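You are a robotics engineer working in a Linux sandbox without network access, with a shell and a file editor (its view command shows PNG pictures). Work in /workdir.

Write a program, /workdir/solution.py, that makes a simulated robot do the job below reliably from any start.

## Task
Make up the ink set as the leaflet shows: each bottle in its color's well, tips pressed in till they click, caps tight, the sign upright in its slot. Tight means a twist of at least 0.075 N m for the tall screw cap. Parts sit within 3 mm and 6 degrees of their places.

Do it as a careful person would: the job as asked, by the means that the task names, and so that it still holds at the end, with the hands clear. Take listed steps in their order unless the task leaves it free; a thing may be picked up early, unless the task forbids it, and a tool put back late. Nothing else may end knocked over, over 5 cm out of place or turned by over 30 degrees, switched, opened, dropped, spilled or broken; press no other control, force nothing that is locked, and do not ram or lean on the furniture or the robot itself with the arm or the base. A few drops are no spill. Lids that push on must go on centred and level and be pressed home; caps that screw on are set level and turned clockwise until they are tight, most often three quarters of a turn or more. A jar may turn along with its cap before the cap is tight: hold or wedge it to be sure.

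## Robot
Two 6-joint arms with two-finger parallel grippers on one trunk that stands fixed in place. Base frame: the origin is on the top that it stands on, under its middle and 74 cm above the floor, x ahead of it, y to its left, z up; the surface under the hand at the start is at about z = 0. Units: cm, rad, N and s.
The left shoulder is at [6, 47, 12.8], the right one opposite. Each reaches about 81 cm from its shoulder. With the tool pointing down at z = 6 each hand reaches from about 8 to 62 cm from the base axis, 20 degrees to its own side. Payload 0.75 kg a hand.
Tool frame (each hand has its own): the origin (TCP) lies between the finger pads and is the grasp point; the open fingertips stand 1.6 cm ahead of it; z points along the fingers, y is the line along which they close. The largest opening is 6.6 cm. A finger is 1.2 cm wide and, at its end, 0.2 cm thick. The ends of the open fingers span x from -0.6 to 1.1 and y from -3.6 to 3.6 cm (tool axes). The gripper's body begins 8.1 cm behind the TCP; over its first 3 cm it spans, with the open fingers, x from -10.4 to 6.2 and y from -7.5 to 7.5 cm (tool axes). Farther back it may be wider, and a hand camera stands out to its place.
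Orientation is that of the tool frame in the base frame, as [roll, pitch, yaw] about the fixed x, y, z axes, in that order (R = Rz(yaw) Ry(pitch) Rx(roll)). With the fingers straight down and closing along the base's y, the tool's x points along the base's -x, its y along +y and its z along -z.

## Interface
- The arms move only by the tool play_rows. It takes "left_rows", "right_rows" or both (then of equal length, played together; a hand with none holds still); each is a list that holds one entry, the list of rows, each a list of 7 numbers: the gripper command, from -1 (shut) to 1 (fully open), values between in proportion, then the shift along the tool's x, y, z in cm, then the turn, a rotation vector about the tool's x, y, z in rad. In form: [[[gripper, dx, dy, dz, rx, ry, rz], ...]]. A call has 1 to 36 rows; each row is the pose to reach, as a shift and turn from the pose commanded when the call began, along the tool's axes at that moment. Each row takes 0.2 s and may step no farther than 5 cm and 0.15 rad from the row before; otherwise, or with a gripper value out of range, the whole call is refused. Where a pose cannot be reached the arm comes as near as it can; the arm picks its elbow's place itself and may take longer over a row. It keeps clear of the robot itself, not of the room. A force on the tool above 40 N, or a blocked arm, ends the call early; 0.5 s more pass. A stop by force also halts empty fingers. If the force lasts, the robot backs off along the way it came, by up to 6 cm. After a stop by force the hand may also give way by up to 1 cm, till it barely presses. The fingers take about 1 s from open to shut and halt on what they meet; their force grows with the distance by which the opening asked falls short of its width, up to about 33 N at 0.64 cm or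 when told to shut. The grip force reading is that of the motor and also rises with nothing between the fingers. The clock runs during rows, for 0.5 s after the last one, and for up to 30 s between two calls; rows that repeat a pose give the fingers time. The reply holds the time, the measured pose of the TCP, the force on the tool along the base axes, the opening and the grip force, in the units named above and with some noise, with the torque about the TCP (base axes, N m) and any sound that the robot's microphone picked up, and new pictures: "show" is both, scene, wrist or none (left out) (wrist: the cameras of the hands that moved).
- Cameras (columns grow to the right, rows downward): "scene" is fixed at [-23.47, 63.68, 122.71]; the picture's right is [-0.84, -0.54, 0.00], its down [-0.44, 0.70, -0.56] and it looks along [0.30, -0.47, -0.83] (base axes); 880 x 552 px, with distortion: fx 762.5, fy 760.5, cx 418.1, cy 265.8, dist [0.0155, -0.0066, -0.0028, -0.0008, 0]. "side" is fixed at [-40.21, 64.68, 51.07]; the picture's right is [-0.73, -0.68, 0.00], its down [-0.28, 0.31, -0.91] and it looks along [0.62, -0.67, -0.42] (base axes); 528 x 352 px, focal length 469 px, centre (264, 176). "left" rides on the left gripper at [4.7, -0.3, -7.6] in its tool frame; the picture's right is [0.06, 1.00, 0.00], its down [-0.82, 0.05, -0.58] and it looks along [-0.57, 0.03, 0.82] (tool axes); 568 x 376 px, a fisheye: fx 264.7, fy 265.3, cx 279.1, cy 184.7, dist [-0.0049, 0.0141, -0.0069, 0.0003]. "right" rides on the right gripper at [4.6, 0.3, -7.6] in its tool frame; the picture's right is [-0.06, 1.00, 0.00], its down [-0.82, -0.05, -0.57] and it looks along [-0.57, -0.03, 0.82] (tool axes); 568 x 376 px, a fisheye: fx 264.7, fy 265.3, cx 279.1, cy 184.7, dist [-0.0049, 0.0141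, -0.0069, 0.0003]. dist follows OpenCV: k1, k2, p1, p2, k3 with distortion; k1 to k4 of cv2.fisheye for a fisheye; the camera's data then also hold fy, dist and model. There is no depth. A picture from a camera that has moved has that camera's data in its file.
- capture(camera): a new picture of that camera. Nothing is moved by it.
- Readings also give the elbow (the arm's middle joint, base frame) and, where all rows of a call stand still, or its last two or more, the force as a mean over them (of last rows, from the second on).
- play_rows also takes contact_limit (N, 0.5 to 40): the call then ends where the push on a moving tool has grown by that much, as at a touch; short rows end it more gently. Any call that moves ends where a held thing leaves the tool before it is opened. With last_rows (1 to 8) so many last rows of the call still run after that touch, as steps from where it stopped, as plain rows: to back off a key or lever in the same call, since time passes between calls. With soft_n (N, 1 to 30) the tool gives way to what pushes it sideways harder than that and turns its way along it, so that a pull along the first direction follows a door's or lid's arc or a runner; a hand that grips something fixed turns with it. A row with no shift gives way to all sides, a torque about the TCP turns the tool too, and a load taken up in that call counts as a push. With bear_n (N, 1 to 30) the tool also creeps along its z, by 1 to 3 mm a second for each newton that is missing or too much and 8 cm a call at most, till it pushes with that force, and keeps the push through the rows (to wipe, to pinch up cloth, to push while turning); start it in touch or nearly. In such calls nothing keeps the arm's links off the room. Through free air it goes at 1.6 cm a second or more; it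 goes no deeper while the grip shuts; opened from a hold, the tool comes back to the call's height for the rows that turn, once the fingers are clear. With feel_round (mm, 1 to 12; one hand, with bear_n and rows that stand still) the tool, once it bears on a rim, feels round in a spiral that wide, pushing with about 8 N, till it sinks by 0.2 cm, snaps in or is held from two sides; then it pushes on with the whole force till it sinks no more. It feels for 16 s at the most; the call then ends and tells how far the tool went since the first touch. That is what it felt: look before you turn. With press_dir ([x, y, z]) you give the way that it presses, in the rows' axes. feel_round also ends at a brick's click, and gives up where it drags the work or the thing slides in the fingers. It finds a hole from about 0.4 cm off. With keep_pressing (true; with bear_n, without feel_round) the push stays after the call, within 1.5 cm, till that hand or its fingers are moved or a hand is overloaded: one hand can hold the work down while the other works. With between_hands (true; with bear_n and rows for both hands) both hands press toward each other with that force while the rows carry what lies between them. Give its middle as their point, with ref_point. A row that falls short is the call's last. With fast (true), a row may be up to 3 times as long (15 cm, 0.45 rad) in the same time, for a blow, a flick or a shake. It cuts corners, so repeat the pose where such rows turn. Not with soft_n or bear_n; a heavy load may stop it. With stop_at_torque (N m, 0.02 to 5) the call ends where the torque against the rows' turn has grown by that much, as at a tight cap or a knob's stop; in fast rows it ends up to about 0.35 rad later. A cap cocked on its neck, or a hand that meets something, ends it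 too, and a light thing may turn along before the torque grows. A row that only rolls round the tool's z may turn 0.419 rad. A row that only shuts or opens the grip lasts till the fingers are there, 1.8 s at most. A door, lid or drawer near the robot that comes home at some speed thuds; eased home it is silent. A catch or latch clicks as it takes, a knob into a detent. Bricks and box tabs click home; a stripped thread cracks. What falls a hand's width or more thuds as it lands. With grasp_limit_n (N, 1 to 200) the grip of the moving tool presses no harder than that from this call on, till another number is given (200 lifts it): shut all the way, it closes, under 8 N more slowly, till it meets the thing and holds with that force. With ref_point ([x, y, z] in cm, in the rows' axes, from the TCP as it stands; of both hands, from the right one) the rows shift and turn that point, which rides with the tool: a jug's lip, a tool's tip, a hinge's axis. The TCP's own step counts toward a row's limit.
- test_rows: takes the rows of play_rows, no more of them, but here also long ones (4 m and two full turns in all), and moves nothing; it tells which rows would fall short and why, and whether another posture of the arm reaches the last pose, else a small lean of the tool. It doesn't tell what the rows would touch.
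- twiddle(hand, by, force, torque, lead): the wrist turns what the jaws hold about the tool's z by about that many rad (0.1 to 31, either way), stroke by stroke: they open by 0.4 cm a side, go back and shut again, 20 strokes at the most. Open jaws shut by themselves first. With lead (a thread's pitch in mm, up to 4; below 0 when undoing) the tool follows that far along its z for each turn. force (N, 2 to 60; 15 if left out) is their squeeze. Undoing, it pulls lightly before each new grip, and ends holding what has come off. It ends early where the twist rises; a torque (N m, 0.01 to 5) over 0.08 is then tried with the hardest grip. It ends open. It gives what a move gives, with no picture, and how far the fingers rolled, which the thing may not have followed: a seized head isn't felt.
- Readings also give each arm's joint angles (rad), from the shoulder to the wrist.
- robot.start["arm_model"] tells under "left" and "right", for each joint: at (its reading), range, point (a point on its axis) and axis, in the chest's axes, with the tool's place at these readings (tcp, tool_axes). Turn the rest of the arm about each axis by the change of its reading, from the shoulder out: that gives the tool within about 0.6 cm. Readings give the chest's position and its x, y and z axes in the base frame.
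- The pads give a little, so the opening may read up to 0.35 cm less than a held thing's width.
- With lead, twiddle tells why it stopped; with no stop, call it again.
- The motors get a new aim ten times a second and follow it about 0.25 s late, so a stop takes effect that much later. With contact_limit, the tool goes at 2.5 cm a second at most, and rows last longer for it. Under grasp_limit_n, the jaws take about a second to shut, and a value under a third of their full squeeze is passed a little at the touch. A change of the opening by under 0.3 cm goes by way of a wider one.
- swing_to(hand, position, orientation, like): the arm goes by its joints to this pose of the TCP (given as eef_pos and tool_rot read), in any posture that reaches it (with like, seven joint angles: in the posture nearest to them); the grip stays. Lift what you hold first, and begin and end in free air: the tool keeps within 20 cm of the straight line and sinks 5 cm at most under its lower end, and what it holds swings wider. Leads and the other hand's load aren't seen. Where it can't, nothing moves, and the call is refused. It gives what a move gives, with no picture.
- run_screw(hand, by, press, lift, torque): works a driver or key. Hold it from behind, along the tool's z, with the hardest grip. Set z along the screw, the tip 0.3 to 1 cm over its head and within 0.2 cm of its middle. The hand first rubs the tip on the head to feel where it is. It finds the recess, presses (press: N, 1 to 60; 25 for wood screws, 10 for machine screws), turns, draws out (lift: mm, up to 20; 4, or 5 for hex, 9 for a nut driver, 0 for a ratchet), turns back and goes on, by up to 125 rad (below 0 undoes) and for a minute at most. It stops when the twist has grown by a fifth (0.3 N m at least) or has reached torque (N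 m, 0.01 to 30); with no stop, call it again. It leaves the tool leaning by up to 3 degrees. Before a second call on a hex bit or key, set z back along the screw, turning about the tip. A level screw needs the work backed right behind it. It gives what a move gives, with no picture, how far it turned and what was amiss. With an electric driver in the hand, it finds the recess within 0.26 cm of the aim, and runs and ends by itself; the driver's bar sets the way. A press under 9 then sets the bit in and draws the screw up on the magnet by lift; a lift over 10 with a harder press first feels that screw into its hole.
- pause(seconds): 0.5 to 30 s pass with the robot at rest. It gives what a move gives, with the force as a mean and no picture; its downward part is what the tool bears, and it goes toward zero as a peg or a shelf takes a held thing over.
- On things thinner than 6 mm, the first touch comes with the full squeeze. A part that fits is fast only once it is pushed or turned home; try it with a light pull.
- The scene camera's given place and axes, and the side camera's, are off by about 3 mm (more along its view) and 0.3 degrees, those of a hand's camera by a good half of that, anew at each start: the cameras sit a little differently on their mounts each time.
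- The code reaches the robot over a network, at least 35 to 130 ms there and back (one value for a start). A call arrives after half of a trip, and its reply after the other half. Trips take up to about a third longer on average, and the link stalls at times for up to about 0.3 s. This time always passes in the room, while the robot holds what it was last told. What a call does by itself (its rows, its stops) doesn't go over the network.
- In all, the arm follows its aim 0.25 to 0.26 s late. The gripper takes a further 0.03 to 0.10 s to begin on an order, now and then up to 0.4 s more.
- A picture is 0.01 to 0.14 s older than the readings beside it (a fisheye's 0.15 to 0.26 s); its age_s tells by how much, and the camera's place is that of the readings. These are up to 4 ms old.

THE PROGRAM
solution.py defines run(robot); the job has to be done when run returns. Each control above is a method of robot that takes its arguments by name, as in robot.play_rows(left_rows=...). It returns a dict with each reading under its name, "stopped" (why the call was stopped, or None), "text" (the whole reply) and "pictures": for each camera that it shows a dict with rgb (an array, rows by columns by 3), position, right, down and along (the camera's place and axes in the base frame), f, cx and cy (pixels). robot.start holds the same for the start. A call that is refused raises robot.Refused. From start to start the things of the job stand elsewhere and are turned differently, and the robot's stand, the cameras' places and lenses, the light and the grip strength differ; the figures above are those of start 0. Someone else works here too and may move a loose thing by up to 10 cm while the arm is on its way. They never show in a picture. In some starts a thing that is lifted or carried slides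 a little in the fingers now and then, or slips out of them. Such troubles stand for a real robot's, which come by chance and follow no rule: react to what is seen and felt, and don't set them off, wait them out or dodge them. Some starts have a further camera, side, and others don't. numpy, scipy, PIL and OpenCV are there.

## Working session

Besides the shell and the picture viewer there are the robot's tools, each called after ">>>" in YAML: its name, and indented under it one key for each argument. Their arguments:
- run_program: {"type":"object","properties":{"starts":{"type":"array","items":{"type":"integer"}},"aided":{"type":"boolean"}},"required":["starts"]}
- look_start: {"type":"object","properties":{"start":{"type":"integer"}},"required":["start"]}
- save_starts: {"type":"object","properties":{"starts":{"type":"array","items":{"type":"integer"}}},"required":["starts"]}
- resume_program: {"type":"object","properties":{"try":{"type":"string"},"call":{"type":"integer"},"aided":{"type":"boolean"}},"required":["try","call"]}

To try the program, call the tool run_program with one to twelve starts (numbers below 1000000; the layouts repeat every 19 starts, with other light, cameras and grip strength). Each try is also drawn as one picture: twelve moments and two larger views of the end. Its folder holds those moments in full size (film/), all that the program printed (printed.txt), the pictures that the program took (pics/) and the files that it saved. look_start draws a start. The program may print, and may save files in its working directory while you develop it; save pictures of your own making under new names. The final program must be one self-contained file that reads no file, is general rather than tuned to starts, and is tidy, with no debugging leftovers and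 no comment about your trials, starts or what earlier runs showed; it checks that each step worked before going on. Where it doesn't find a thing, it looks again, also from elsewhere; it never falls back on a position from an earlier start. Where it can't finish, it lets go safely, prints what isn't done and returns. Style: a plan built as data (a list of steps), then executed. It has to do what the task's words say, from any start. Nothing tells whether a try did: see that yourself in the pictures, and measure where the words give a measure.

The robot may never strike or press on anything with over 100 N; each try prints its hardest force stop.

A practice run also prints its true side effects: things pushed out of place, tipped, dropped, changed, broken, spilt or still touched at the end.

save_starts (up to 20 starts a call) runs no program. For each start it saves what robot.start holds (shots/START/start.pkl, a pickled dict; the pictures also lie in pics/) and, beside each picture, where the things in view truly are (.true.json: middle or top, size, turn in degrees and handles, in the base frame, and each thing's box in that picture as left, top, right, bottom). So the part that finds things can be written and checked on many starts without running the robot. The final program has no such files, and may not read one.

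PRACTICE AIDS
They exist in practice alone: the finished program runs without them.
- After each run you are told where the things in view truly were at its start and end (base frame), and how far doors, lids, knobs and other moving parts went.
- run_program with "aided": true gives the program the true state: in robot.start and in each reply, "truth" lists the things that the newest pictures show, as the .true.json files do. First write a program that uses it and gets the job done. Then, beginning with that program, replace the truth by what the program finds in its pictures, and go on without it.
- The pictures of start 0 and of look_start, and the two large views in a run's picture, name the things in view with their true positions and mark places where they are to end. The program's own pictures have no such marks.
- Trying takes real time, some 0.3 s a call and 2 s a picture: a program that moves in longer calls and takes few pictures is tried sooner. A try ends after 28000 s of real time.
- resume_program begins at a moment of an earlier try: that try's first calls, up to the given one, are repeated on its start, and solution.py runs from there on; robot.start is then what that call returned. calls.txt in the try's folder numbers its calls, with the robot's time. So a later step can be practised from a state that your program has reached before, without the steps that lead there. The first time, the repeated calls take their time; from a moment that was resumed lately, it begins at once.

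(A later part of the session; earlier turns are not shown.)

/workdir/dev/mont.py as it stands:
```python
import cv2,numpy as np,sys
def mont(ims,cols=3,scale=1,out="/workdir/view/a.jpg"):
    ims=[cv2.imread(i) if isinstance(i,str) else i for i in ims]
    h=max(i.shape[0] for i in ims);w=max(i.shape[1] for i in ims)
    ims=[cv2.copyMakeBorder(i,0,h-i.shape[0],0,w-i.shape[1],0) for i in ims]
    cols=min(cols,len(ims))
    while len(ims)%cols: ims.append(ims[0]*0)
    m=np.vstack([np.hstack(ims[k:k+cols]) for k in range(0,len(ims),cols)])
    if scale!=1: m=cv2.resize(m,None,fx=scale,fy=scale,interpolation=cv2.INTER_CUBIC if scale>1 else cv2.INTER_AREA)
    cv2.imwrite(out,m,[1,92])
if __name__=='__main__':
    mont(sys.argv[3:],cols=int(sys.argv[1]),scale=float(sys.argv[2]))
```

```bash
cd /workdir/dev; cat src/p3_*.py
```

```text
# ---------------------------------------------------------------------------------------------
# Pictures: cameras, colours, and fitting a model's edges to them
# ---------------------------------------------------------------------------------------------

class View:
    """One picture with the pose of its camera."""

    def __init__(self, picture, pose, balance, solids=()):
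        self.pose, self.solids = pose, list(solids)
        self.focal = np.array([picture["f"], picture.get("fy", picture["f"])], float)
        self.centre = np.array([picture["cx"], picture["cy"]], float)
        self.fisheye = picture.get("model") == "fisheye"
        self.dist = np.array(picture.get("dist", np.zeros(5)), float)
        self.image = cv2.GaussianBlur((picture["rgb"] * balance).astype(np.float32), (0, 0), 0.8)
        self.free = np.ones(self.image.shape[:2], np.float32)
        if self.fisheye:
            rows, columns = np.indices(self.free.shape)
            self.free[np.hypot(columns - self.centre[0], rows - self.centre[1]) > 1.06 * self.focal[0]] = 0

    @property
    def eye(self):
        return self.pose[:3, 3]

    def grain(self):
        """Direction of the edge at each pixel as a doubled angle, with a length that fades for faint edges."""
        dx, dy = (cv2.Sobel(self.image, -1, *order, scale=1 / 8) for order in ((1, 0), (0, 1)))
        xx, yy, xy = (dx * dx).sum(-1), (dy * dy).sum(-1), (dx * dy).sum(-1)
        noise = 4 + 6 * np.percentile((xx + yy)[self.free > 0], 30)
        return np.dstack([xx - yy, 2 * xy]) / (xx + yy + np.float32(noise))[..., None]

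    def project(self, points):
        x, y, z = np.moveaxis((np.asarray(points, float) - self.eye) @ self.pose[:3, :3], -1, 0)
        k = self.dist
        if self.fisheye:
            radius = np.hypot(x, y) + 1e-9
            angle = np.arctan2(radius, z)
            gain = angle * np.polyval([*k[3::-1], 1], angle ** 2) / radius
            flat = x * gain, y * gain
        else:
            x, y = np.clip([x / np.maximum(z, 1), y / np.maximum(z, 1)], -1.5, 1.5)
            r2 = x * x + y * y
            gain = np.polyval([k[4], k[1], k[0], 1], r2)
            flat = (x * gain + 2 * k[2] * x * y + k[3] * (r2 + 2 * x * x),
                    y * gain + 2 * k[3] * x * y + k[2] * (r2 + 2 * y * y))
        return np.stack(flat, -1) * self.focal + self.centre

    def scale(self, points):
        """Pixels per cm at these points."""
        return self.focal[0] / np.linalg.norm(points - self.eye, axis=-1)

    def blockers(self, others):
        solids = self.solids + list(others)
        return Obstacles(solids) if solids else None

    def sees(self, points, blockers):
        seen = sample(self.free, self.project(points)) > 0.9
        if blockers:
            seen[seen] = ~blockers.hide(self.eye, points[seen])
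        return seen

    def whiten(self):
        """Take out the camera's colour cast by the white of the tray.  Gives the gains used."""
        lanes = [(x, y) for x in (-6.3, 0) for y in np.arange(-10, 10.1, 0.5)]
        lanes += [(x, y) for y in (-9.8, -3.5, 3.5, 9.8) for x in np.arange(-6.5, 6.1, 0.5)]
        colours = sample(self.image, self.project(np.c_[lanes, np.full(len(lanes), TRAY_Z)]))
        colours = colours[is_pale(colours) & (colours.min(1) > 70) & (colours.max(1) < 245)]
        white = np.median(colours, axis=0) if len(colours) > 15 else np.ones(3)
        self.image *= white.mean() / white
        return white.mean() / white

    def cover(self, outline):
        """Rule out the part of the picture within a closed line of points."""
        dense = np.vstack([np.linspace(a, b, 12) for a, b in zip(outline, np.roll(outline, -1, 0))])
        polygon = [np.round(self.project(dense)).astype(np.int32)]
        cv2.fillPoly(self.free, polygon, 0)
        cv2.polylines(self.free, polygon, True, 0, 3)


def camera_pose(picture):
    u, _, v = np.linalg.svd(np.array([picture["right"], picture["down"], picture["along"]], float).T)
    pose = shift(*picture["position"])
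    pose[:3, :3] = u @ v
    return pose


def sample(image, pixels):
    """Values of an image at fractional pixels of any array shape; zero outside it."""
    count, width = pixels.size // 2, 512
    grid = np.zeros((count // width + 1, width, 2), np.float32)
    grid.reshape(-1, 2)[:count] = pixels.reshape(-1, 2)
    values = cv2.remap(image, grid, None, cv2.INTER_LINEAR)
    return values.reshape((-1,) + image.shape[2:])[:count].reshape(pixels.shape[:-1] + image.shape[2:])


def to_hsv(rgb):
    row = np.ascontiguousarray(rgb, np.float32).reshape(1, -1, 3)
    hsv = cv2.cvtColor(row, cv2.COLOR_RGB2HSV) if row.size else row
    return np.moveaxis(hsv.reshape(rgb.shape), -1, 0)


def has_hue(rgb, hue, width, saturation):
    h, s, v = to_hsv(rgb)
    return (np.abs(wrapped(h - hue, 360)) < width) & (s > saturation) & (v > 20)


def hue_direction(hue):
    rgb = cv2.cvtColor(np.float32([[[hue, 1, 1]]]), cv2.COLOR_HSV2RGB).ravel()
    return unit(rgb - rgb.mean())


def is_pale(rgb):
    return (rgb.min(-1) > 0.68 * rgb.max(-1)) & (rgb.max(-1) > 50)


def is_grey(rgb):
    return rgb.min(-1) > 0.56 * rgb.max(-1)


def is_wood(rgb):
    return has_hue(rgb, 35, 13, 0.22) & (rgb[..., 0] > 50)


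def is_table(rgb):
    return (rgb[..., 2] > np.maximum(0.88 * rgb[..., 0], 50)) & (rgb[..., 2] < 1.6 * rgb[..., 0])


def is_dark(rgb):
    return rgb.max(-1) < 100


def is_black_or_gleaming(rgb):
    return is_dark(rgb) | is_pale(rgb)


def is_anything(rgb):
    return rgb.max(-1) > 0


# Points on a model's edges with their outward directions, the colour direction in which the inside
# exceeds the outside, and tests for the colours on the two sides.
Edges = namedtuple("Edges", "points normals contrast inside outside")
# A model that gives the edges seen from a point, both in its own frame; its pose; and in the columns of
# spread, the independent twists by which that pose is likely to be off.
Body = namedtuple("Body", "model pose spread")
Fit = namedtuple("Fit", "poses covariance found share")
LIGHTER, BLUER = unit([1, 1, 1]), unit([-0.8, 0, 1])
ANY_CHANGE = unit([v for v in itertools.product((-1, 0, 1), repeat=3) if any(v)])


def edge_normals(points, along, outward, eye):
    normals = unit(np.cross(along, points - eye))
    return normals * np.sign((normals * outward).sum(-1))[:, None]


def find_edges(view, edges, pixels, directions, reach):
    """For each point, whether a fitting edge lies within reach pixels of it, and how far out."""
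    span = np.ceil(reach.max()) + 3
    steps = np.arange(-span, span + 0.1, 0.5)
    line = pixels[:, None] + directions[:, None] * steps[:, None]
    colours, free = sample(view.image, line), sample(view.free, line) > 0.9
    drop = ((colours[:, :-2] - colours[:, 2:]) @ np.atleast_2d(edges.contrast).T).max(-1)
    before, peak, after = drop[:, 4:-6], drop[:, 5:-5], drop[:, 6:-4]
    offsets = steps[6:-6]
    good = (peak > 2.5) & (peak >= before) & (peak >= after) & (np.abs(offsets) <= reach[:, None])
    good &= edges.inside(colours[:, 2:-10]) & edges.outside(colours[:, 12:]) & free[:, 4:-8] & free[:, 10:-2]
    best = np.arange(len(pixels)), (good * peak * np.exp(-(offsets / reach[:, None]) ** 2)).argmax(1)
    bend = before[best] - 2 * peak[best] + after[best]
    return good[best], offsets[best[1]] + 0.25 * (before[best] - after[best]) / np.minimum(bend, -1e-6)


def fit_bodies(views, bodies, pivot, others=()):
    """Move bodies about a pivot, each by the same amounts of its twists, until their edges lie on the pictures'."""
    amounts = np.zeros(bodies[0].spread.shape[1])
    poses, prior = [body.pose for body in bodies], np.eye(len(amounts))
    sights = [(view, view.blockers(others)) for view in views]
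    for narrowing in (1, 0.6, 0.35, 0.15, 0.05):
        rows, offsets, reaches, visible = [np.zeros((0, len(amounts)))], [[]], [[]], 0
        for (view, blockers), (body, pose) in itertools.product(sights, zip(bodies, poses)):
            middle = pivot + body.spread[:3] @ amounts
            for edges in body.model(apply(inverse(pose), view.eye)):
                points, normals = apply(pose, edges.points), edges.normals @ pose[:3, :3].T
                pixels = view.project(points)
                seen = view.sees(points, blockers)
                if not seen.any():
                    continue
                points, normals, pixels = points[seen], normals[seen], pixels[seen]
                slope = (view.project(points + 0.01 * normals) - pixels) / 0.01
                row = np.c_[normals, np.cross(points - middle, normals)] @ body.spread
                row *= np.linalg.norm(slope, axis=1)[:, None]
                reach = 1.8 + narrowing * np.minimum(2.5 * np.linalg.norm(row, axis=1), 14)
                good, offset = find_edges(view, edges, pixels, unit(slope), reach)
                rows.append(row[good])
                offsets.append(offset[good])
                reaches.append(reach[good])
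                visible += len(points)
        rows, reaches = np.vstack(rows), np.concatenate(reaches)
        goals = np.concatenate(offsets) + rows @ amounts
        for softness in (0.6, 0.4, 0.3, 0.3, 0.3):
            weighted = rows.T / (1 + ((goals - rows @ amounts) / (softness * reaches)) ** 2) ** 2
            information = prior + weighted @ rows
            amounts = np.linalg.solve(information, weighted @ goals)
        poses = [nudged(shift(*pivot), body.spread @ amounts) @ shift(*-pivot) @ body.pose for body in bodies]
    found, spread = int((np.abs(goals - rows @ amounts) < 1.2).sum()), bodies[0].spread
    return Fit(poses, spread @ np.linalg.solve(information, spread.T), found, found / max(visible, 1))


def rectangle_edges(eye, corners, bottom, top, step, facing=1, sheen=0.0):
    """Outline of an upright block, or with facing = -1 of an upright shaft, as points and normals.

    A wall seen at a slant of less than sheen mirrors the floor, so that the outline is its top edge.
    """
    points, normals = [], []
    for axis, end in itertools.product((0, 1), (0, 1)):
        low, high = corners[:, 1 - axis]
        along, outward = np.eye(3)[1 - axis], np.eye(3)[axis] * (2 * end - 1) * facing
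        line = np.outer(np.linspace(low + 0.35, high - 0.35, int((high - low) / step)), along)
        line[:, axis], line[:, 2] = corners[end, axis], top
        slant = unit(eye - line) @ outward
        wall = slant * (top - bottom) / np.linalg.norm(eye - line, axis=1)
        line[slant > sheen, 2] = bottom
        line = line[(slant < sheen) | (wall < 0.002) | (wall > 0.018)]  # a sliver of wall blurs its two edges into one
        points.append(line)
        normals.append(edge_normals(line, along, outward, eye))
    return np.vstack(points), np.vstack(normals)


def board_edges(eye):
    return [Edges(*rectangle_edges(eye, BOARD, 0, BOARD_Z, 1.0), unit([1, 0, -1]), is_wood, is_table)]


def tray_edges(eye):
    edges = [Edges(*rectangle_edges(eye, TRAY, BOARD_Z, TRAY_Z, 0.7), BLUER, is_pale, is_wood)]
    for colour in COLOURS.values():
        def painted(rgb, colour=colour):
            return has_hue(rgb, colour.hue, colour.width, 0.4)
        outlines = [rectangle_edges(eye, np.add(colour.well, [[-half], [half]]), TRAY_Z, WELL_Z, 0.35, facing, 0.14)
                    for half, facing in ((WELL_OUTSIDE, 1), (WELL_INSIDE, -1))]
        edges.append(Edges(*map(np.vstack, zip(*outlines)), hue_direction(colour.hue), painted, is_pale))
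    return edges


def place_view(view, board, pivot, spread, others=(), slip=0.0):
    """Correct a view's pose by the edges of the board and of the tray, which may have slid on it by about slip.

    Gives the fit and the tray's pose.
    """
    slides = slip * np.transpose([[*X, 0, 0, 0], [*Y, 0, 0, 0], 0.08 * np.r_[np.cross(Z, pivot), Z]])
    bodies = [Body(board_edges, board, np.c_[spread, 0 * slides]), Body(tray_edges, np.eye(4), np.c_[spread, slides])]
    fit = fit_bodies([view], bodies, pivot, others)
    correction = board @ inverse(fit.poses[0])
    view.pose = correction @ view.pose
    return fit, levelled(correction @ fit.poses[1])


def best_well_match(view, poses):
    """Of many guesses at the tray's pose, the one that puts the rims on their colours, and how well."""
    rim = np.array([(x, y, 0) for x, y in itertools.product((-1.7, 0, 1.7), repeat=2) if x or y])
    scores = np.zeros(len(poses))
    for colour in COLOURS.values():
        paint = has_hue(view.image, colour.hue, colour.width, 0.58 if colour.hue < 60 else 0.42)
        paint = cv2.GaussianBlur(paint.astype(np.float32), (0, 0), 2.5)
        points = np.einsum("nij,pj->npi", poses[:, :3, :3], rim + (*colour.well, WELL_Z)) + poses[:, None, :3, 3]
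        scores += np.sqrt(sample(paint, view.project(points)).mean(1)) / len(COLOURS)
    return poses[scores.argmax()], scores.max()


# The outline of a finger as the hand's camera sees it, y counted from the finger's pad.
FINGER_OUTLINE = np.array([[1.92, 2.86, -4.0], [0.9, 0, 1.63], [-0.137, 0, 1.638], [-2.478, 0.592, -5.5]])
FINGER_ROOT = np.array([[-3.2, 0.3, -5.6], [-4, 0.3, -7.5], [-4, 9, -9.5], [2.7, 9, -8.5], [2.75, 7, -4.2], [2.75, 3.1, -4.6]])


def finger_edges(opening):
    def model(eye):
        points, normals = [], []
        for side in (-1, 1):
            corners = (FINGER_OUTLINE + Y * opening / 2) * (1, side, 1)
            spans = np.linspace(0.35, 0.95, 12), np.linspace(0.25, 0.75, 6), np.linspace(0.05, 0.85, 14)
            for start, end, span in zip(corners, corners[1:], spans):
                line = start + np.outer(span, end - start)
                points.append(line)
                normals.append(edge_normals(line, end - start, line - corners.mean(0), eye))
        return [Edges(np.vstack(points), np.vstack(normals), -LIGHTER, is_dark, is_anything)]
    return model


def ring_edges(eye, radius, z, facing=1):
    points = circle(radius, z, int(10 + 22 * radius))
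    outward = unit(points * (1, 1, 0)) * facing
    return points, edge_normals(points, np.cross(Z, outward), outward, eye)


def meets_profile(profile, eye, points):
    """Whether the lines of sight through these points meet a round body."""
    rays = points[:, None] + unit(points - eye)[:, None] * np.arange(-4, 4, 0.15)[:, None]
    radii, heights = np.transpose(profile)
    return (np.hypot(rays[..., 0], rays[..., 1]) < np.interp(rays[..., 2], heights, radii, 0, 0)).any(1)


def profile_edges(profile, eye):
    """Outline of a round body as points and normals."""
    corners = np.array(profile, float)
    faces = unit(np.diff(corners, axis=0)[:, ::-1] * (1, -1))
    points, normals = [], []
    for start, end, (out, up), before in zip(corners[1:], corners[2:], faces[1:], faces):
        if before[0] * up - before[1] * out > 0:
            ring = circle(*start, int(10 + 22 * start[0]))
            radial = unit(ring * (1, 1, 0))
            below, above = radial * before[0] + Z * before[1], radial * out + Z * up
            rim = ((eye - ring) * below).sum(1) * ((eye - ring) * above).sum(1) < 0
            points.append(ring[rim])
            normals.append(edge_normals(ring, np.cross(Z, radial), below + above, eye)[rim])
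        cosine = (start[0] - up * (eye[2] - start[1]) / (out + 1e-9)) / (np.hypot(*eye[:2]) + 1e-9)
        for angle in heading(eye) + np.arccos(cosine) * np.array([-1, 1]) if abs(cosine) < 1 else ():
            axes = np.array([[np.cos(angle), np.sin(angle), 0], Z])
            count = round(np.linalg.norm(np.cross((end - start) @ axes, unit(eye))) / 0.22)
            points.append((start + np.outer((np.arange(count) + 0.5) / max(count, 1), end - start)) @ axes)
            normals.append(np.tile((out, up) @ axes, (count, 1)))
    points, normals = np.vstack(points), np.vstack(normals)
    clear = ~meets_profile(profile, eye, points + 0.08 * normals)
    return points[clear], normals[clear]


def box_edges(low, high, eye, step=0.25):
    """Outline of a block as points and normals."""
    bounds = np.array([low, high], float)
    front = np.array([eye < bounds[0], eye > bounds[1]])
    points, normals = [], []
    for axis, first, second in itertools.product(range(3), (0, 1), (0, 1)):
        a, b = (axis + 1) % 3, (axis + 2) % 3
        if front[first, a] != front[second, b]:
            along = np.eye(3)[axis]
            count = int(np.linalg.norm(np.cross(along, unit(eye - bounds.mean(0)))) * (high[axis] - low[axis]) / step)
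            line = np.outer(np.linspace(low[axis], high[axis], count + 2)[1:-1], along)
            line[:, a], line[:, b] = bounds[first, a], bounds[second, b]
            points.append(line)
            normals.append(edge_normals(line, along, line - bounds.mean(0), eye))
    return np.vstack(points), np.vstack(normals)


def tip_edges(eye):
    outlines = [profile_edges(TIP.profile, eye)]
    if unit(eye)[2] > 0.3:
        outlines.append(profile_edges([(0, 2.0), *TIP.profile[-3:]], eye))  # the nozzle before the collar
    return [Edges(*map(np.vstack, zip(*outlines)), ANY_CHANGE, is_grey, is_anything)]


def cap_edges(eye):
    """Seen nearly along its axis the cap's wall mirrors what is behind it, and only its top shows."""
    end_on = unit(eye - CAP.radius * unit(eye * (1, 1, 0)))[2] > 0.993
    profile = [(0, 4.0), (1.19, 4.0), *CAP.profile[-3:]] if end_on else CAP.profile
    return [Edges(*profile_edges(profile, eye), -LIGHTER, is_black_or_gleaming, is_anything)]


def bottle_edges(colour):
    def inked(rgb):
        return has_hue(rgb, colour.hue, colour.width + 4, 0.2)

    def model(eye):
        tint = hue_direction(colour.hue)
        points, normals = box_edges((-1.27, -1.27, 0.15), (1.27, 1.27, 3.9), eye)
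        clear = ~meets_profile([(1.2, 4.4), (0.9, 4.9), (0.9, 6.2)], eye, points + 0.1 * normals)
        edges = [Edges(points[clear], normals[clear], [tint, unit(tint - LIGHTER)], inked, is_anything),
                 Edges(*profile_edges(BOTTLE.profile, eye), ANY_CHANGE, is_grey, is_anything)]
        if unit(eye - Z * BOTTLE.height)[2] > 0.4:
            edges.append(Edges(*ring_edges(eye, 0.57, BOTTLE.height, -1), LIGHTER, is_grey, is_anything))
        for face in (turn(Z * spin) for spin in QUARTER_TURNS):
            own_eye = eye @ face[:3, :3]
            if unit(own_eye - (1.4, 0, 3.2))[0] > 0.25:
                points, normals = box_edges((1.34, -1.07, 2.67), (1.34, 1.07, 3.87), own_eye)
                edges.append(Edges(apply(face, points), apply(face, normals), [LIGHTER, -tint], is_grey, is_anything))
        return edges
    return model


def sign_edges(eye):
    points, normals = box_edges((-4, -0.15, 0), (4, 0.15, SIGN.height), eye)
    return [Edges(points, normals, -LIGHTER, is_dark, is_anything)]
```

```bash
cd /workdir/dev; cat src/p4_*.py; cat lib.py ed.py build.py t9.py tb.sh
```

```text
# ---------------------------------------------------------------------------------------------
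# Finding parts
# ---------------------------------------------------------------------------------------------

def relative_change(inside, outside):
    return (inside - outside) / (np.maximum(inside, outside).mean(-1, keepdims=True) + 25)


def cap_contrast(inside, outside):
    return np.clip(-relative_change(inside, outside).mean(-1) / 0.45, 0, 1) * is_dark(inside) * is_plain(inside)


def tip_contrast(inside, outside):
    change = relative_change(inside, outside)
    return np.clip(np.maximum(change.mean(-1) / 0.15, (change[..., 2] - change[..., 0]) / 0.2), 0, 1) * is_white(inside)


def bottle_contrast(colour):
    def contrast(inside, outside):
        hue, saturation, _ = to_hsv(inside)
        inked = (np.abs(wrapped(hue - colour.hue, 360)) < colour.width) * np.clip(saturation / 0.2 - 1.2, 0, 1)
        return np.clip(np.linalg.norm(relative_change(inside, outside), axis=-1) / 0.3, 0, 1) * inked
    return contrast


def is_white(rgb):
    return is_pale(rgb) & (rgb[..., 2] > 0.82 * rgb[..., 0])


def is_plain(rgb):
    return np.ptp(rgb, axis=-1) < 12 + 0.3 * rgb.max(-1)


class Part:
    """One thing of the set: how it looks, and where it is while that is known."""

    def __init__(self, name, kind, edges, contrast, sure):
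        self.name, self.kind, self.edges, self.contrast, self.sure = name, kind, edges, contrast, sure
        self.pose = self.lost_at = None
        self.fitted, self.turned = False, 0.0

    @property
    def middle(self):
        return middle_of(self.kind, self.pose)


def blob_scores(views, part, cells, others):
    """For each spot, how well something of the part's size and colour, with edges all round, stands out there."""
    points = np.c_[cells, floor_height(cells) + part.kind.radius + 0.3]
    totals, weights = np.zeros((2, len(cells))), np.full(len(cells), 4.0)
    for view in views:
        seen = np.flatnonzero(view.scale(points) > 4)
        seen = seen[view.sees(points[seen], view.blockers(others))]
        pixels, scale = view.project(points[seen])[:, None], view.scale(points[seen])
        spokes = part.kind.radius * scale[:, None, None] * circle(1, 0, 12)[:, :2]
        inside = sample(view.image, pixels + 0.4 * spokes[:, ::2]).mean(1, keepdims=True)
        contrast = part.contrast(inside, sample(view.image, pixels + 1.8 * spokes))
        grain = sample(view.grain, pixels + spokes)
        totals[0, seen] += scale * np.sort(np.minimum(contrast[:, :6], contrast[:, 6:]))[:, :4].mean(1)
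        totals[1, seen] += scale * (np.linalg.norm(grain, axis=-1).mean(1) - np.linalg.norm(grain.mean(1), axis=-1))
        weights[seen] += scale
    return (totals / weights).prod(0)


def outline_scores(views, model, pose, offsets, others):
    """How well a model's outline shows with the pose shifted by each offset, and how much of it is in sight."""
    total, weight = np.zeros(len(offsets)), 0.0
    for view in views:
        outlines, blockers = model(apply(inverse(pose), view.eye)), view.blockers(others)
        worth = min(view.scale(pose[:3, 3]), 20) / sum(len(edges.points) for edges in outlines)
        for edges in outlines:
            points, normals = apply(pose, edges.points), edges.normals @ pose[:3, :3].T
            seen = view.sees(points, blockers)
            points, normals = points[seen], normals[seen]
            outward = unit(view.project(points + 0.01 * normals) - view.project(points))
            doubled = np.c_[outward[:, 0] ** 2 - outward[:, 1] ** 2, 2 * outward.prod(1)]
            pixels = view.project(points + offsets[:, None])
            match = (sample(view.grain, pixels) * doubled).sum(-1)
            total += worth * np.where(edges.inside(sample(view.image, pixels - 2 * outward)), match, 0).sum(1)
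            weight += worth * len(points)
    return total / (weight + 2), weight


def flat_grid(reach_x, reach_y, step):
    return np.array(list(itertools.product(*(np.arange(-reach, reach + step / 2, step) for reach in (reach_x, reach_y, 0)))))


Sighting = namedtuple("Sighting", "pose score weight")


def middle_of(kind, pose):
    return apply(pose, Z * kind.height / 2)


def best_near(views, part, pose, pivot, turns, offsets, others, toll=0.2):
    """The best of a pose's shifted and then turned variants.  The farther off one is, the better it has to fit."""
    choices = []
    for vector in turns:
        swing = shift(*pivot) @ turn(vector) @ shift(*-pivot)
        scores = outline_scores(views, part.edges, swing @ pose, offsets @ swing[:3, :3].T, others)[0]
        scores -= toll * np.hypot(np.linalg.norm(offsets, axis=1), 4 * np.linalg.norm(vector))
        choices.append((scores.max(), swing @ shift(*offsets[scores.argmax()]) @ pose))
    return max(choices, key=lambda choice: choice[0])[1]


def fitted(views, part, guess, pivot, spread, others):
    pose = fit_bodies(views, [Body(part.edges, guess, spread)], pivot, others).poses[0]
    scores, weight = outline_scores(views, part.edges, pose, np.zeros((1, 3)), others)
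    return Sighting(pose, scores[0], weight)


def open_at_foot(views, pose, others):
    """How much speaks for a cap being open at this pose's foot, as an open end is much darker than its rim."""
    evidence = 0.0
    for view, (z, outward) in itertools.product(views, ((0, -1), (CAP.height, 1))):
        end, rim = (apply(pose, circle(radius, z, 12)) for radius in (0.4, 1.05))
        if outward * unit(view.eye - end[0]) @ pose[:3, 2] > 0.33 and view.sees(end, view.blockers(others)).all():
            inside, around = (np.median(sample(view.image, view.project(points))) + 1 for points in (end, rim))
            trust = min(around / 10, 1) * np.clip(view.scale(end[0]) / 6 - 1.3, 0, 1)
            evidence += outward * trust * np.clip((inside / around - 0.65) / 0.3, -1, 1)
    return evidence


def refined(views, part, pose, others, doubt=0.3):
    """Fit a part that rests within about this distance of a pose."""
    if part.kind is SIGN:
        pivot, spread = pose[:3, 3], [0.08, 0.1, 0.03, 0.003, 0.015, 0.012]
        turns, offsets = np.outer(np.arange(-0.14, 0.15, 0.02), Y), flat_grid(0, 0.3, 0.1)
    else:
        pivot, spread = middle_of(part.kind, pose), [0.06, 0.06, 0.03, 0, 0, 0.04]
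        yaws = [0] if is_upright(pose) and part.kind is not BOTTLE else np.linspace(-0.4, 0.4, 5) * doubt
        turns, offsets = np.outer(yaws, Z), flat_grid(doubt, doubt, 0.06)
    guess = best_near(views, part, pose, pivot, turns, offsets, others)
    return fitted(views, part, guess, pivot, np.diag(spread), others)


def fit_in_hand(views, part, pose, tool, others, swivel=0.006):
    """Fit a part that the tool holds about at this pose."""
    spread = np.kron(np.eye(2), tool[:3, :3]) * [0.07, 0.015, 0.07, 0.002, swivel, 0.002]
    return fitted(views, part, pose, apply(tool, part.kind.pad), spread, others)


def slid_in_hand(views, part, pose, tool, others):
    """Fit a held part that may have slid and turned between the pads."""
    turns = np.outer(np.linspace(-1.4, 1.4, 15) / part.kind.height, tool[:3, 1])
    offsets = flat_grid(0.8, 0.8, 0.08)[:, :2] @ tool[:3, [0, 2]].T
    guess = best_near(views, part, pose, apply(tool, part.kind.pad), turns, offsets, others)
    return fit_in_hand(views, part, guess, tool, others, swivel=0.02)


def examine(views, part, spot, others):
    """The resting pose near a spot in which the part fits the pictures best."""
    kind, found = part.kind, []
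    point = np.array([*spot, floor_height(spot) + kind.radius])
    views = [view for view in views if view.sees(point[None], view.blockers(others))[0]]
    views = sorted(views, key=lambda view: -view.scale(point))[:5]
    ways = [(standing(*spot), 4 if kind is BOTTLE else 1, kind.radius),
            (lying(kind, *spot, 0), 8 if kind is CAP else 16, kind.height / 2)]
    for (pose, count, reach), level in itertools.product(ways, np.unique(floor_height(point + circle(1.2, 0)))):
        guess = best_near(views[:3], part, raised(pose, level - floor_height(spot)), point, np.outer(ANY_TURN[:count], Z),
                          flat_grid(reach + 0.3, kind.radius, kind.radius / 5), others, toll=0)
        found.append(refined(views, part, guess, others))
    best = max(found, key=lambda sighting: sighting.score)
    if kind is CAP and open_at_foot(views, best.pose, others) < 0:
        return best._replace(pose=best.pose @ shift(z=CAP.height) @ turn(X * np.pi))
    return best


def peaks(scores, cells, apart, least):
    scores = scores.copy()
    while scores.max(initial=0) > least:
        best = cells[scores.argmax()]
        yield best, scores.max()
        scores[np.linalg.norm(cells - best, axis=1) < apart] = 0


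def clear_of(solids, cells, margin):
    points = np.c_[cells, floor_height(cells) + 0.4]
    return cells[np.all([Obstacles([solid]).distances(points)[0] > margin for solid in solids], axis=0)]


def sightings(views, part, cells, others, count):
    """The likeliest resting poses of a part on these cells, best first, scored by outline and blob together."""
    cells, found = clear_of(others, cells, 0.7 * part.kind.radius), []
    for spot, blob in itertools.islice(peaks(blob_scores(views, part, cells, others), cells, 2.5, 0.02), count):
        sighting = examine(views, part, spot, others)
        found.append(sighting._replace(score=sighting.score + blob / 2))
    return sorted(found, key=lambda sighting: -sighting.score)


import glob,pickle,sys,os,time
os.system('rm -f /workdir/view/[ab].jpg')
for f in sorted(glob.glob('/workdir/dev/src/p*.py')): exec(compile(open(f).read(),f,'exec'))
from mont import mont
from alltrue import things
np.set_printoptions(precision=3,suppress=True,linewidth=200)
def start(s): return pickle.load(open(f'/workdir/shots/{s}/start.pkl','rb'))
TRACE=print
def log(run):
    f=open(glob.glob(f'/workdir/runs/{run}*/log.pkl')[0],'rb');out=[]
    while True:
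        try: out.append(pickle.load(f))
        except Exception: return out
def rect(v,origin,u,w,ur,wr,res,grid=1,gain=1.):
    a,b=np.meshgrid(np.arange(*ur,res),np.arange(wr[1],wr[0],-res));P=np.array(origin)+a[...,None]*u+b[...,None]*w
    im=np.ascontiguousarray(np.clip(sample(v.image,v.project(P))*gain,0,255).astype(np.uint8)[...,::-1])
    for x in np.arange(np.ceil(ur[0]/grid)*grid,ur[1],grid):
        for y in np.arange(np.ceil(wr[0]/grid)*grid,wr[1],grid): cv2.circle(im,(int(round((x-ur[0])/res)),int(round((wr[1]-y)/res))),2 if x==0 or y==0 else 1,(0,255,0),-1)
    return im
def draw(v,items,zoom=4,size=110,gain=1.,centre=None):
    """crop round the first item, with model edges"""
    P=[]
    for model,pose in items:
        P+=[v.project(apply(pose,e.points)) for e in model(apply(inverse(pose),v.eye))]
    c=(np.vstack(P).max(0)+np.vstack(P).min(0))/2 if centre is None else v.project(centre)
    g=np.stack(np.meshgrid(*[np.arange(size*zoom)/zoom-size/2]*2),-1)+c
    im=np.ascontiguousarray(np.clip(sample(v.image,g)*gain+(sample(v.free,g)<.9)[...,None]*np.array([0,0,60]),0,255).astype(np.uint8)[...,::-1])
    for k,Q in enumerate(P):
        for p in (Q-c+size/2)*zoom: cv2.circle(im,tuple(int(round(x)) for x in p),1,[(0,255,0),(0,0,255),(255,255,0),(255,0,255)][k%4],-1)
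    return im
def scatter(x,y,c=None,title='',xr=None,yr=None,size=(420,300),line=False):
    W,H=size;im=np.full((H,W,3),255,np.uint8);x=np.asarray(x,float);y=np.asarray(y,float)
    xr=xr or (x.min(),x.max()+1e-9);yr=yr or (y.min(),y.max()+1e-9)
    P=lambda a,b:(int(35+(a-xr[0])/(xr[1]-xr[0])*(W-45)),int(H-20-(b-yr[0])/(yr[1]-yr[0])*(H-35)))
    def ticks(r):
        s=10**np.floor(np.log10((r[1]-r[0])/4));s*=[m for m in(1,2,5,10) if (r[1]-r[0])/(s*m)<9][0];return np.arange(np.ceil(r[0]/s)*s,r[1]+1e-9,s)
    for t in ticks(xr): cv2.line(im,P(t,yr[0]),P(t,yr[1]),(225,)*3);cv2.putText(im,f'{round(t,6):g}',(P(t,0)[0]-10,H-5),0,.35,(0,0,0))
    for t in ticks(yr): cv2.line(im,P(xr[0],t),P(xr[1],t),(225,)*3);cv2.putText(im,f'{round(t,6):g}',(2,P(0,t)[1]+4),0,.35,(0,0,0))
    C=[(255,0,0),(0,0,255),(0,160,0),(0,0,0),(200,0,200),(0,160,220),(160,160,0)]
    for i,(a,b) in enumerate(zip(x,y)): cv2.circle(im,P(np.clip(a,*xr),np.clip(b,*yr)),2,C[0 if c is None else int(c[i])%7],-1)
    cv2.putText(im,title,(40,12),0,.45,(0,0,0));return im

def _all(f):
    f=open(f,'rb')
    while True:
        try: yield pickle.load(f)
        except Exception: return
@functools.lru_cache(3)
def pics(run):
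    return {p.get('call',i):p for i,(n,kw,r) in enumerate(_all(f'/workdir/runs/{run}/log.pkl')) for p in (r.get('pictures') or {}).values()}
def make_part(name):
    c=name.split()[0]
    if c in COLOURS: return Part(name,BOTTLE,bottle_edges(COLOURS[c]),bottle_contrast(COLOURS[c]),.5)
    return {'tip':Part(name,TIP,tip_edges,tip_contrast,.5),'cap':Part(name,CAP,cap_edges,cap_contrast,.72),'sign':Part(name,SIGN,sign_edges,cap_contrast,.4)}[name]
class K: pass
def kept(run,tag=None,name='',calls=None):
    for t,n,nm,vs,before,after,extra,truth in _all(f'/workdir/runs/{run}/keep.pkl'):
        if (tag and t!=tag) or name not in nm or (calls and n not in calls): continue
        k=K();k.run,k.tag,k.n,k.part,k.before,k.after=run,t,n,make_part(nm),before,after;k.views=[]
        k.extra=[Solid(*x) for x in extra] if isinstance(extra,list) else extra
        for call,pose,bal,free,sol in vs:
            v=View(pics(run)[call],pose,bal,[Solid(*x) for x in sol]);v.free=np.unpackbits(free)[:v.free.size].reshape(v.free.shape).astype(np.float32);v.call=call;k.views.append(v)
        m=middle_of(k.part.kind,after);k.truths=truth;k.truth=min(truth,key=lambda t:np.linalg.norm(t[0]-m),default=None)
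        if k.truth and np.linalg.norm(k.truth[0]-m)>3: k.truth=None
        yield k
def label(im,t): cv2.putText(im,str(t),(4,14),0,.5,(0,255,255),1);return im
def raw(run,*calls): return [label(np.ascontiguousarray(pics(run)[c]['rgb'][...,::-1]),c) for c in calls]
ERROR=KEEP=lambda *a:''

def offset(run):
    s=int(run.split('start')[1])%19
    return np.array([29.4+[0,5,-5,5,5,5,5,-5,5,0,0,-5,5,-5,-5,5,0,-5,0][s],[0,-5,5,5,-5,5,5,0,0,0,5,5,5,5,5,0,5,5,0][s],0])
def quiet():
    global TRACE
    TRACE=lambda *a:None
def loud():
    global TRACE
    TRACE=print
def bench_of(run,upto=10**9):
    """a Bench with the views of a run, and the true parts"""
    quiet();L=_all(f'/workdir/runs/{run}/log.pkl')
    class Rb: start=next(L)[2]
    b=Job(Rb);b.views=[];off=offset(run);b.base=shift(*-off);T=[]
    for a in b.arms: a.base=b.base;a.calibrate_mount(Rb.start['pictures'][a.side])
    b.fixed=STATION+FIXTURES+WALLS+moved(b.base,MAST)+[x for a in b.arms for x in a.foot()];b.sign.pose=SIGN_IN_HOLDER
    for i,(n,kw,r) in enumerate(L):
        if i>=upto: break
        if 'refused' in r: continue
        if 'left_opening' in r:
            for a in b.arms: a.note(r)
        for t in r.get('truth') or []:
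            c=t['centre']-off;T=[x for x in T if not(x[0]==t['name'] and np.linalg.norm(x[1]-c)<1.5)]+[(t['name'],c,t['yaw'],t['tilt'])]
        for name,p in (r.get('pictures') or {}).items():
            if name in('left','right'):
                a=b.arms[name=='right'];o=b.other(a);v,_=a.view(p,a.limbs()+o.limbs()+o.hand(),b.board,b.solids()[len(STATION):],0)
            elif b.views:
                v=View(p,b.base@camera_pose(p),np.ones(3),[x for a in b.arms for x in a.limbs()+a.hand()]);v.whiten()
                place_view(v,b.board,np.zeros(3),np.diag([.8,.8,.5,.006,.006,.01]),b.solids()[len(STATION):])
            else: continue
            v.call=i+1;b.views.append(v)
    return b,[t for t in T if 'sign' not in t[0]]
def part_for(name): return make_part(name.replace('square ','').replace('dropper ','').replace('tall screw ',''))
def cached_bench(run):
    f=f'/workdir/dev/cache/{run}.pkl'
    if not os.path.exists(f):
        b,T=bench_of(run,35);os.makedirs('/workdir/dev/cache',exist_ok=True)
        pickle.dump(([{k:([tuple(x) for x in v] if k=='solids' else v.astype(np.float16) if k in('image','free') else v) for k,v in V.__dict__.items() if k!='grain'} for V in b.views],T,[(a.errors,a.covariance,a.mount) for a in b.arms]),open(f,'wb'))
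    V,T,A=pickle.load(open(f,'rb'));quiet()
    class Rb: start=next(_all(f'/workdir/runs/{run}/log.pkl'))[2]
    b=Job(Rb);b.views=[];b.base=shift(*-offset(run))
    for a,x in zip(b.arms,A): a.base=b.base;a.errors,a.covariance,a.mount=x
    b.fixed=STATION+FIXTURES+WALLS+moved(b.base,MAST)+[x for a in b.arms for x in a.foot()];b.sign.pose=SIGN_IN_HOLDER
    for d in V:
        v=View.__new__(View);v.__dict__.update(d);v.image=v.image.astype(np.float32);v.free=v.free.astype(np.float32);v.solids=[Solid(*x) for x in v.solids];b.views.append(v)
    return b,T
SURVEYS=sorted(x.split('/')[-1] for x in glob.glob('/workdir/runs/02[01]_*'))
every=_all
def job_at(run,call):
    quiet()
    class Rb: start=next(_all(f'/workdir/runs/{run}/log.pkl'))[2]
    job=Job(Rb);st=[x for x in _all(f'/workdir/runs/{run}/states.pkl') if x['n']<=call][-1]
    job.base=st['base'];job.fixed=[Solid(*x) for x in st['fixed']];job.on_bottle={k:job.parts[i] for k,i in st['on'].items()};job.__dict__.update(st.get('more',{}))
    for a,x in zip(job.arms,st['arms']): a.__dict__.update(x)
    for p,x in zip(job.parts,st['parts']): p.__dict__.update(x)
    job.n=st['n'];return job
import re
def sub(f,old,new,count=1):
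    p='/workdir/dev/'+(f if '.' in f else __import__('glob').glob(f'/workdir/dev/src/{f}*')[0][13:]);s=open(p).read()
    assert s.count(old)>=1,(f,old[:60]);assert count!=1 or s.count(old)==1,(f,'many',old[:60]);open(p,'w').write(s.replace(old,new))
def func(f,name,new):
    """replace a def (method or function) by name"""
    p=__import__('glob').glob(f'/workdir/dev/src/{f}*')[0];L=open(p).read().split('\n')
    i=[k for k,l in enumerate(L) if re.match(rf'\s*def {name}\(',l)];assert len(i)==1,(name,i);i=i[0];ind=len(L[i])-len(L[i].lstrip())
    j=i+1
    while j<len(L) and (not L[j].strip() or len(L[j])-len(L[j].lstrip())>ind): j+=1
    while not L[j-1].strip(): j-=1
    new=new.strip('\n')
    if not new:
        while j<len(L) and not L[j].strip(): j+=1
    L[i:j]=new.split('\n') if new else [];open(p,'w').write('\n'.join(L))
"""build.py final | build.py [only=regex] [resume=try:call] [extra files]"""
import glob,sys,re
src=''.join(open(f).read() for f in sorted(glob.glob('/workdir/dev/src/p*.py')))
if sys.argv[1:]==['final']:
    src=''.join(l for l in src.splitlines(True) if 'TRACE(' not in l).rstrip()+'\n'
else:
    o=dict(a.split('=',1) for a in sys.argv[1:] if '=' in a);r=o.get('resume','').split(':')
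    src+=''.join(open(f).read() for f in sys.argv[1:] if '=' not in f)+open('/workdir/dev/harness.py').read()
    src+=f"_MOST={o.get('most',3)};_SECS={o.get('secs',2400)};_ONLY={o.get('only')!r};_RESUME={(r[0],int(r[1])) if r[0] else None}\n"
compile(src,'s','exec');open('/workdir/solution.py','w').write(src);print(len(src.splitlines()),'lines')
from lib import *
for r,n,side,pick,goal in(('028_start78',429,1,lambda j:min((p for p in j.tips if p.pose is not None),key=lambda p:np.linalg.norm(p.middle-(-20.4,-30.6,0))),shift(3.4,-7,8.72)),('028_start94',262,0,lambda j:j.bottles['yellow'],shift(-3.4,-7,3.22))):
    j=job_at(r,n);a=j.arms[side];p=pick(j);j.other(a).q=HOME
    pl=GripPlanner(j.arms,p.kind,j.solids(p),[]);m,_=pl.first_move(p.pose,goal,[])
    q=a.reach(m.source@m.grip);hand=np.vstack([HAND_POINTS,*both_fingers(FINGER_POINTS,jaws_for(p.kind))]);print(j.n,m.arm.side,a.opening)
    def show(t,g): d=Obstacles(j.solids()).distances(apply(a.tool_at(g),hand)).min(1);el,wr,_=a.links(g);print(t,g,'arm',round(arm_room(a,g),1),'hand',d.min().round(1),d.argmin(),'wrist',wr[:3,3].round(0),'elbow',el[:3,3].round(0))
    for h in(0,5,11,20): show(h,a.lifted(q,h))
    f=np.where(JOINT[0],q,HOME)
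    for s in np.linspace(0,1,5): show('f',HOME*(1-s)+s*f)
    for s in np.linspace(0,1,5): show(s,f*(1-s)+s*a.lifted(q,6))
tb () 
{ 
    grep -v 'follow\|settle\| view \|push' ../runs/$1/trace.txt | grep -B$3 -A${4:-0} -m${5:-1} "TROUBLE.*$2" | sed -E 's/ +/ /g; s/\[ /[/g; s/ \]/]/g; s/np.float64//g' | cut -c1-${W:-190};
    echo
}
```

```bash
cd /workdir/dev; cat ../runs/028_start94/printed.txt | cut -c1-260 | head -20; echo; cat ../runs/028_start78/printed.txt | cut -c1-200 | head; source tb.sh; W=260 tb 028_start94 'stopped' 8 2 2; python3 t9.py
```

```text
red bottle in its well: the left arm was stopped on its way
red bottle in its well: the left arm was stopped on its way
red bottle in its well: the left arm was stopped on its way
red bottle in its well: the left arm was stopped on its way
red bottle in its well: the left arm was stopped on its way
Not done: red bottle in its well
orange bottle in its well: the left arm was stopped on its way
yellow bottle in its well: the left hand has no clear way
yellow bottle in its well: the left hand has no clear way
ABORTED
real 659 cpu 113 calls 267

yellow bottle in its well: the yellow bottle does not go in
purple tip clicked in: the right hand has no clear way
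purple tip clicked in: the right hand has no clear way
purple tip clicked in: the right hand has no clear way
purple tip clicked in: the right hand has no clear way
purple tip clicked in: the right hand has no clear way
Not done: purple tip clicked in
yellow tip clicked in: the right hand has no clear way
yellow tip clicked in: the right hand has no clear way
ABORTED
[103 284s] LOWERED green bottle [0. 0.15 0.] [-0.42 1.86 5.65 0.67 0.72 -0.31]
[107 288s] tray [-0.19 0.4] sum [-0.22 0.17] 0.1
[107 288s] confirm green bottle 0.59 12 [-0.46 0.62 0.02 0. 0. 0.06] err[0.2 -0.1 0.2] tilt 0/0 
[107 288s] STEP red bottle in its well cpu 101
[107 288s] PICK red bottle left tilt -38 cost 3.08 [-20.45 28.66 1.41] L -> [-3.4 7. 3.22] U
[107 288s] travel left 0 0 1.9 [2.26 -0.13 2.57 -0.75 1.38 2.53]
[109 294s] confirm red bottle 0.68 10 [-0.14 0.61 -0.08 -0. -0. 0.15] err[-1.3 0.9 0.] tilt 90/90 
[110 295s] ! play_rows {'left hand out of reach, approached as far as the arm can': "row 3 (row 3: the arm would meet the robot's body; short by 1.0 cm and 0.0 rad)"}
[110 295s] TROUBLE the left arm was stopped on its way
[113 299s] STEP red bottle in its well cpu 101
[113 299s] PICK red bottle left tilt -38 cost 5.08 [-20.46 28.71 1.4] L -> [-3.4 7. 3.22] U
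[113 299s] travel left 0 0 1.9 [2.26 -0.13 2.57 -0.74 1.38 2.53]
[115 301s] confirm red bottle 0.64 10 [-0.47 -1.14 0.05 -0. 0. -1.09] err[-1.7 0.4 0.1] tilt 90/90 
[116 302s] ! play_rows {'left hand out of reach, approached as far as the arm can': "row 3 (row 3: the arm would meet the robot's body; short by 1.2 cm and 0.0 rad)"}
[116 302s] TROUBLE the left arm was stopped on its way
[119 306s] STEP red bottle in its well cpu 102
[119 306s] PICK red bottle left tilt -38 cost 7.09 [-20.5 28.65 1.41] L -> [-3.4 7. 3.22] U

429 right 2.95
0 [ 2.31   0.248  2.398 -0.66   1.255  2.739] arm 3.0 hand 0.8 53 wrist [-12. -27.  14.] elbow [ -3. -37.  40.]
5 [ 2.31   0.081  2.373 -0.631  1.403  2.615] arm 3.0 hand 3.9 53 wrist [-12. -27.  19.] elbow [  0. -41.  42.]
11 [ 2.31  -0.082  2.301 -0.621  1.586  2.471] arm 3.0 hand 8.0 51 wrist [-12. -27.  25.] elbow [  4. -44.  43.]
20 [ 2.31  -0.235  2.12  -0.654  1.847  2.26 ] arm 2.7 hand 10.3 22 wrist [-12. -27.  34.] elbow [  7. -48.  43.]
f [ 0.1  -0.45  1.9   0.    1.6   0.  ] arm 3.0 hand 10.5 18 wrist [ 28. -45.  46.] elbow [ -2. -48.  42.]
f [ 0.653 -0.45   1.9    0.     1.6    0.   ] arm 3.0 hand 20.2 28 wrist [ 24. -34.  46.] elbow [ -0. -52.  42.]
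f [ 1.205 -0.45   1.9    0.     1.6    0.   ] arm 0.3 hand 15.2 22 wrist [ 14. -26.  46.] elbow [  3. -54.  42.]
f [ 1.758 -0.45   1.9    0.     1.6    0.   ] arm -0.3 hand 3.4 22 wrist [  2. -25.  46.] elbow [  7. -55.  42.]
f [ 2.31 -0.45  1.9   0.    1.6   0.  ] arm 2.9 hand 9.8 22 wrist [ -9. -31.  46.] elbow [ 11. -53.  42.]
0.0 [ 2.31 -0.45  1.9   0.    1.6   0.  ] arm 2.9 hand 9.8 22 wrist [ -9. -31.  46.] elbow [ 11. -53.  42.]
0.25 [ 2.31  -0.325  2.016 -0.157  1.558  0.648] arm 3.0 hand 5.6 22 wrist [-11. -28.  40.] elbow [  9. -50.  43.]
0.5 [ 2.31  -0.2    2.132 -0.314  1.517  1.295] arm 3.0 hand 8.7 22 wrist [-13. -26.  33.] elbow [  6. -47.  43.]
0.75 [ 2.31  -0.074  2.248 -0.471  1.475  1.943] arm 3.0 hand 7.7 51 wrist [-13. -26.  26.] elbow [  4. -44.  43.]
1.0 [ 2.31   0.051  2.364 -0.627  1.433  2.59 ] arm 3.0 hand 4.4 51 wrist [-12. -27.  20.] elbow [  1. -41.  42.]
262 left 4.29
0 [ 2.03   0.402  2.081 -0.873  1.269  2.48 ] arm 3.0 hand 0.7 36 wrist [-10.  15.  14.] elbow [-2. 32. 38.]
5 [ 2.03   0.275  2.057 -0.845  1.368  2.364] arm 3.0 hand 2.8 36 wrist [-10.  15.  19.] elbow [-0. 35. 40.]
11 [ 2.03   0.15   1.993 -0.826  1.496  2.222] arm 3.0 hand 4.5 21 wrist [-10.  15.  25.] elbow [ 1. 38. 42.]
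20 [ 2.03   0.028  1.823 -0.833  1.695  2.008] arm 0.5 hand 1.5 22 wrist [-10.  15.  34.] elbow [ 3. 41. 43.]
f [ 0.1  -0.45  1.9   0.    1.6   0.  ] arm 3.0 hand 19.6 25 wrist [28. 45. 46.] elbow [-2. 48. 42.]
f [ 0.583 -0.45   1.9    0.     1.6    0.   ] arm 3.0 hand 19.5 25 wrist [24. 35. 46.] elbow [-0. 51. 42.]
f [ 1.065 -0.45   1.9    0.     1.6    0.   ] arm 3.0 hand 17.9 22 wrist [17. 28. 46.] elbow [ 2. 54. 42.]
f [ 1.548 -0.45   1.9    0.     1.6    0.   ] arm 3.0 hand 6.7 22 wrist [ 6. 25. 46.] elbow [ 6. 55. 42.]
f [ 2.03 -0.45  1.9   0.    1.6   0.  ] arm 3.0 hand 4.5 22 wrist [-4. 27. 46.] elbow [ 9. 54. 42.]
0.0 [ 2.03 -0.45  1.9   0.    1.6   0.  ] arm 3.0 hand 4.5 22 wrist [-4. 27. 46.] elbow [ 9. 54. 42.]
0.25 [ 2.03  -0.274  1.937 -0.21   1.547  0.585] arm 3.0 hand 1.9 22 wrist [-6. 22. 41.] elbow [ 7. 49. 43.]
0.5 [ 2.03  -0.099  1.975 -0.42   1.494  1.17 ] arm 3.0 hand 3.2 22 wrist [-8. 19. 34.] elbow [ 5. 44. 43.]
0.75 [ 2.03   0.077  2.012 -0.631  1.441  1.755] arm 3.0 hand 5.7 22 wrist [-9. 16. 27.] elbow [ 2. 40. 42.]
1.0 [ 2.03   0.252  2.049 -0.841  1.389  2.34 ] arm 3.0 hand 3.6 20 wrist [-10.  15.  20.] elbow [ 0. 35. 40.]
```

```bash
cd /workdir/dev; grep -h "robot's body\|out of reach" ../runs/02[2-8]*/trace.txt | cut -c1-330 | head -20; ls ../runs | tail -30 | tr '\n' ' '
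```

```text
[60 218s]   ! play_rows {'left hand out of reach, approached as far as the arm can': "row 2 (row 2: the arm would meet the robot's body; short by 0.7 cm and 0.017 rad)"}
[281 504s]   ! play_rows {'left hand out of reach, approached as far as the arm can': "row 1 (row 1: the arm would meet the robot's body; short by 0.5 cm and 0.017 rad)"}
[287 513s]   ! play_rows {'left hand out of reach, approached as far as the arm can': "row 5 (row 5: the arm would meet the robot's body; short by 0.5 cm and 0.0 rad)"}
[293 524s]   ! play_rows {'left hand out of reach, approached as far as the arm can': "row 5 (row 5: the arm would meet the robot's body; short by 0.8 cm and 0.0 rad)"}
[110 295s]   ! play_rows {'left hand out of reach, approached as far as the arm can': "row 3 (row 3: the arm would meet the robot's body; short by 1.0 cm and 0.0 rad)"}
[116 302s]   ! play_rows {'left hand out of reach, approached as far as the arm can': "row 3 (row 3: the arm would meet the robot's body; short by 1.2 cm and 0.0 rad)"}
[122 309s]   ! play_rows {'left hand out of reach, approached as far as the arm can': "row 3 (row 3: the arm would meet the robot's body; short by 1.3 cm and 0.0 rad)"}
[128 316s]   ! play_rows {'left hand out of reach, approached as far as the arm can': "row 3 (row 3: the arm would meet the robot's body; short by 1.1 cm and 0.0 rad)"}
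[134 322s]   ! play_rows {'left hand out of reach, approached as far as the arm can': "row 3 (row 3: the arm would meet the robot's body; short by 1.1 cm and 0.0 rad)"}
[168 372s]   ! play_rows {'left hand out of reach, approached as far as the arm can': "row 4 (row 4: the arm would meet the robot's body; short by 0.6 cm and 0.0 rad)"}
020_start22 020_start24 020_start26 020_start28 020_start29 020_start32 020_start37 021_start0 021_start3 021_start8 022_start8 023_start8 024_start8 025_start8 026_start38 026_start40 026_start41 026_start48 027_start57 027_start59 027_start60 027_start67 028_start76 028_start77 028_start78 028_start80 028_start81 028_start83 028_start89 028_start94 
```

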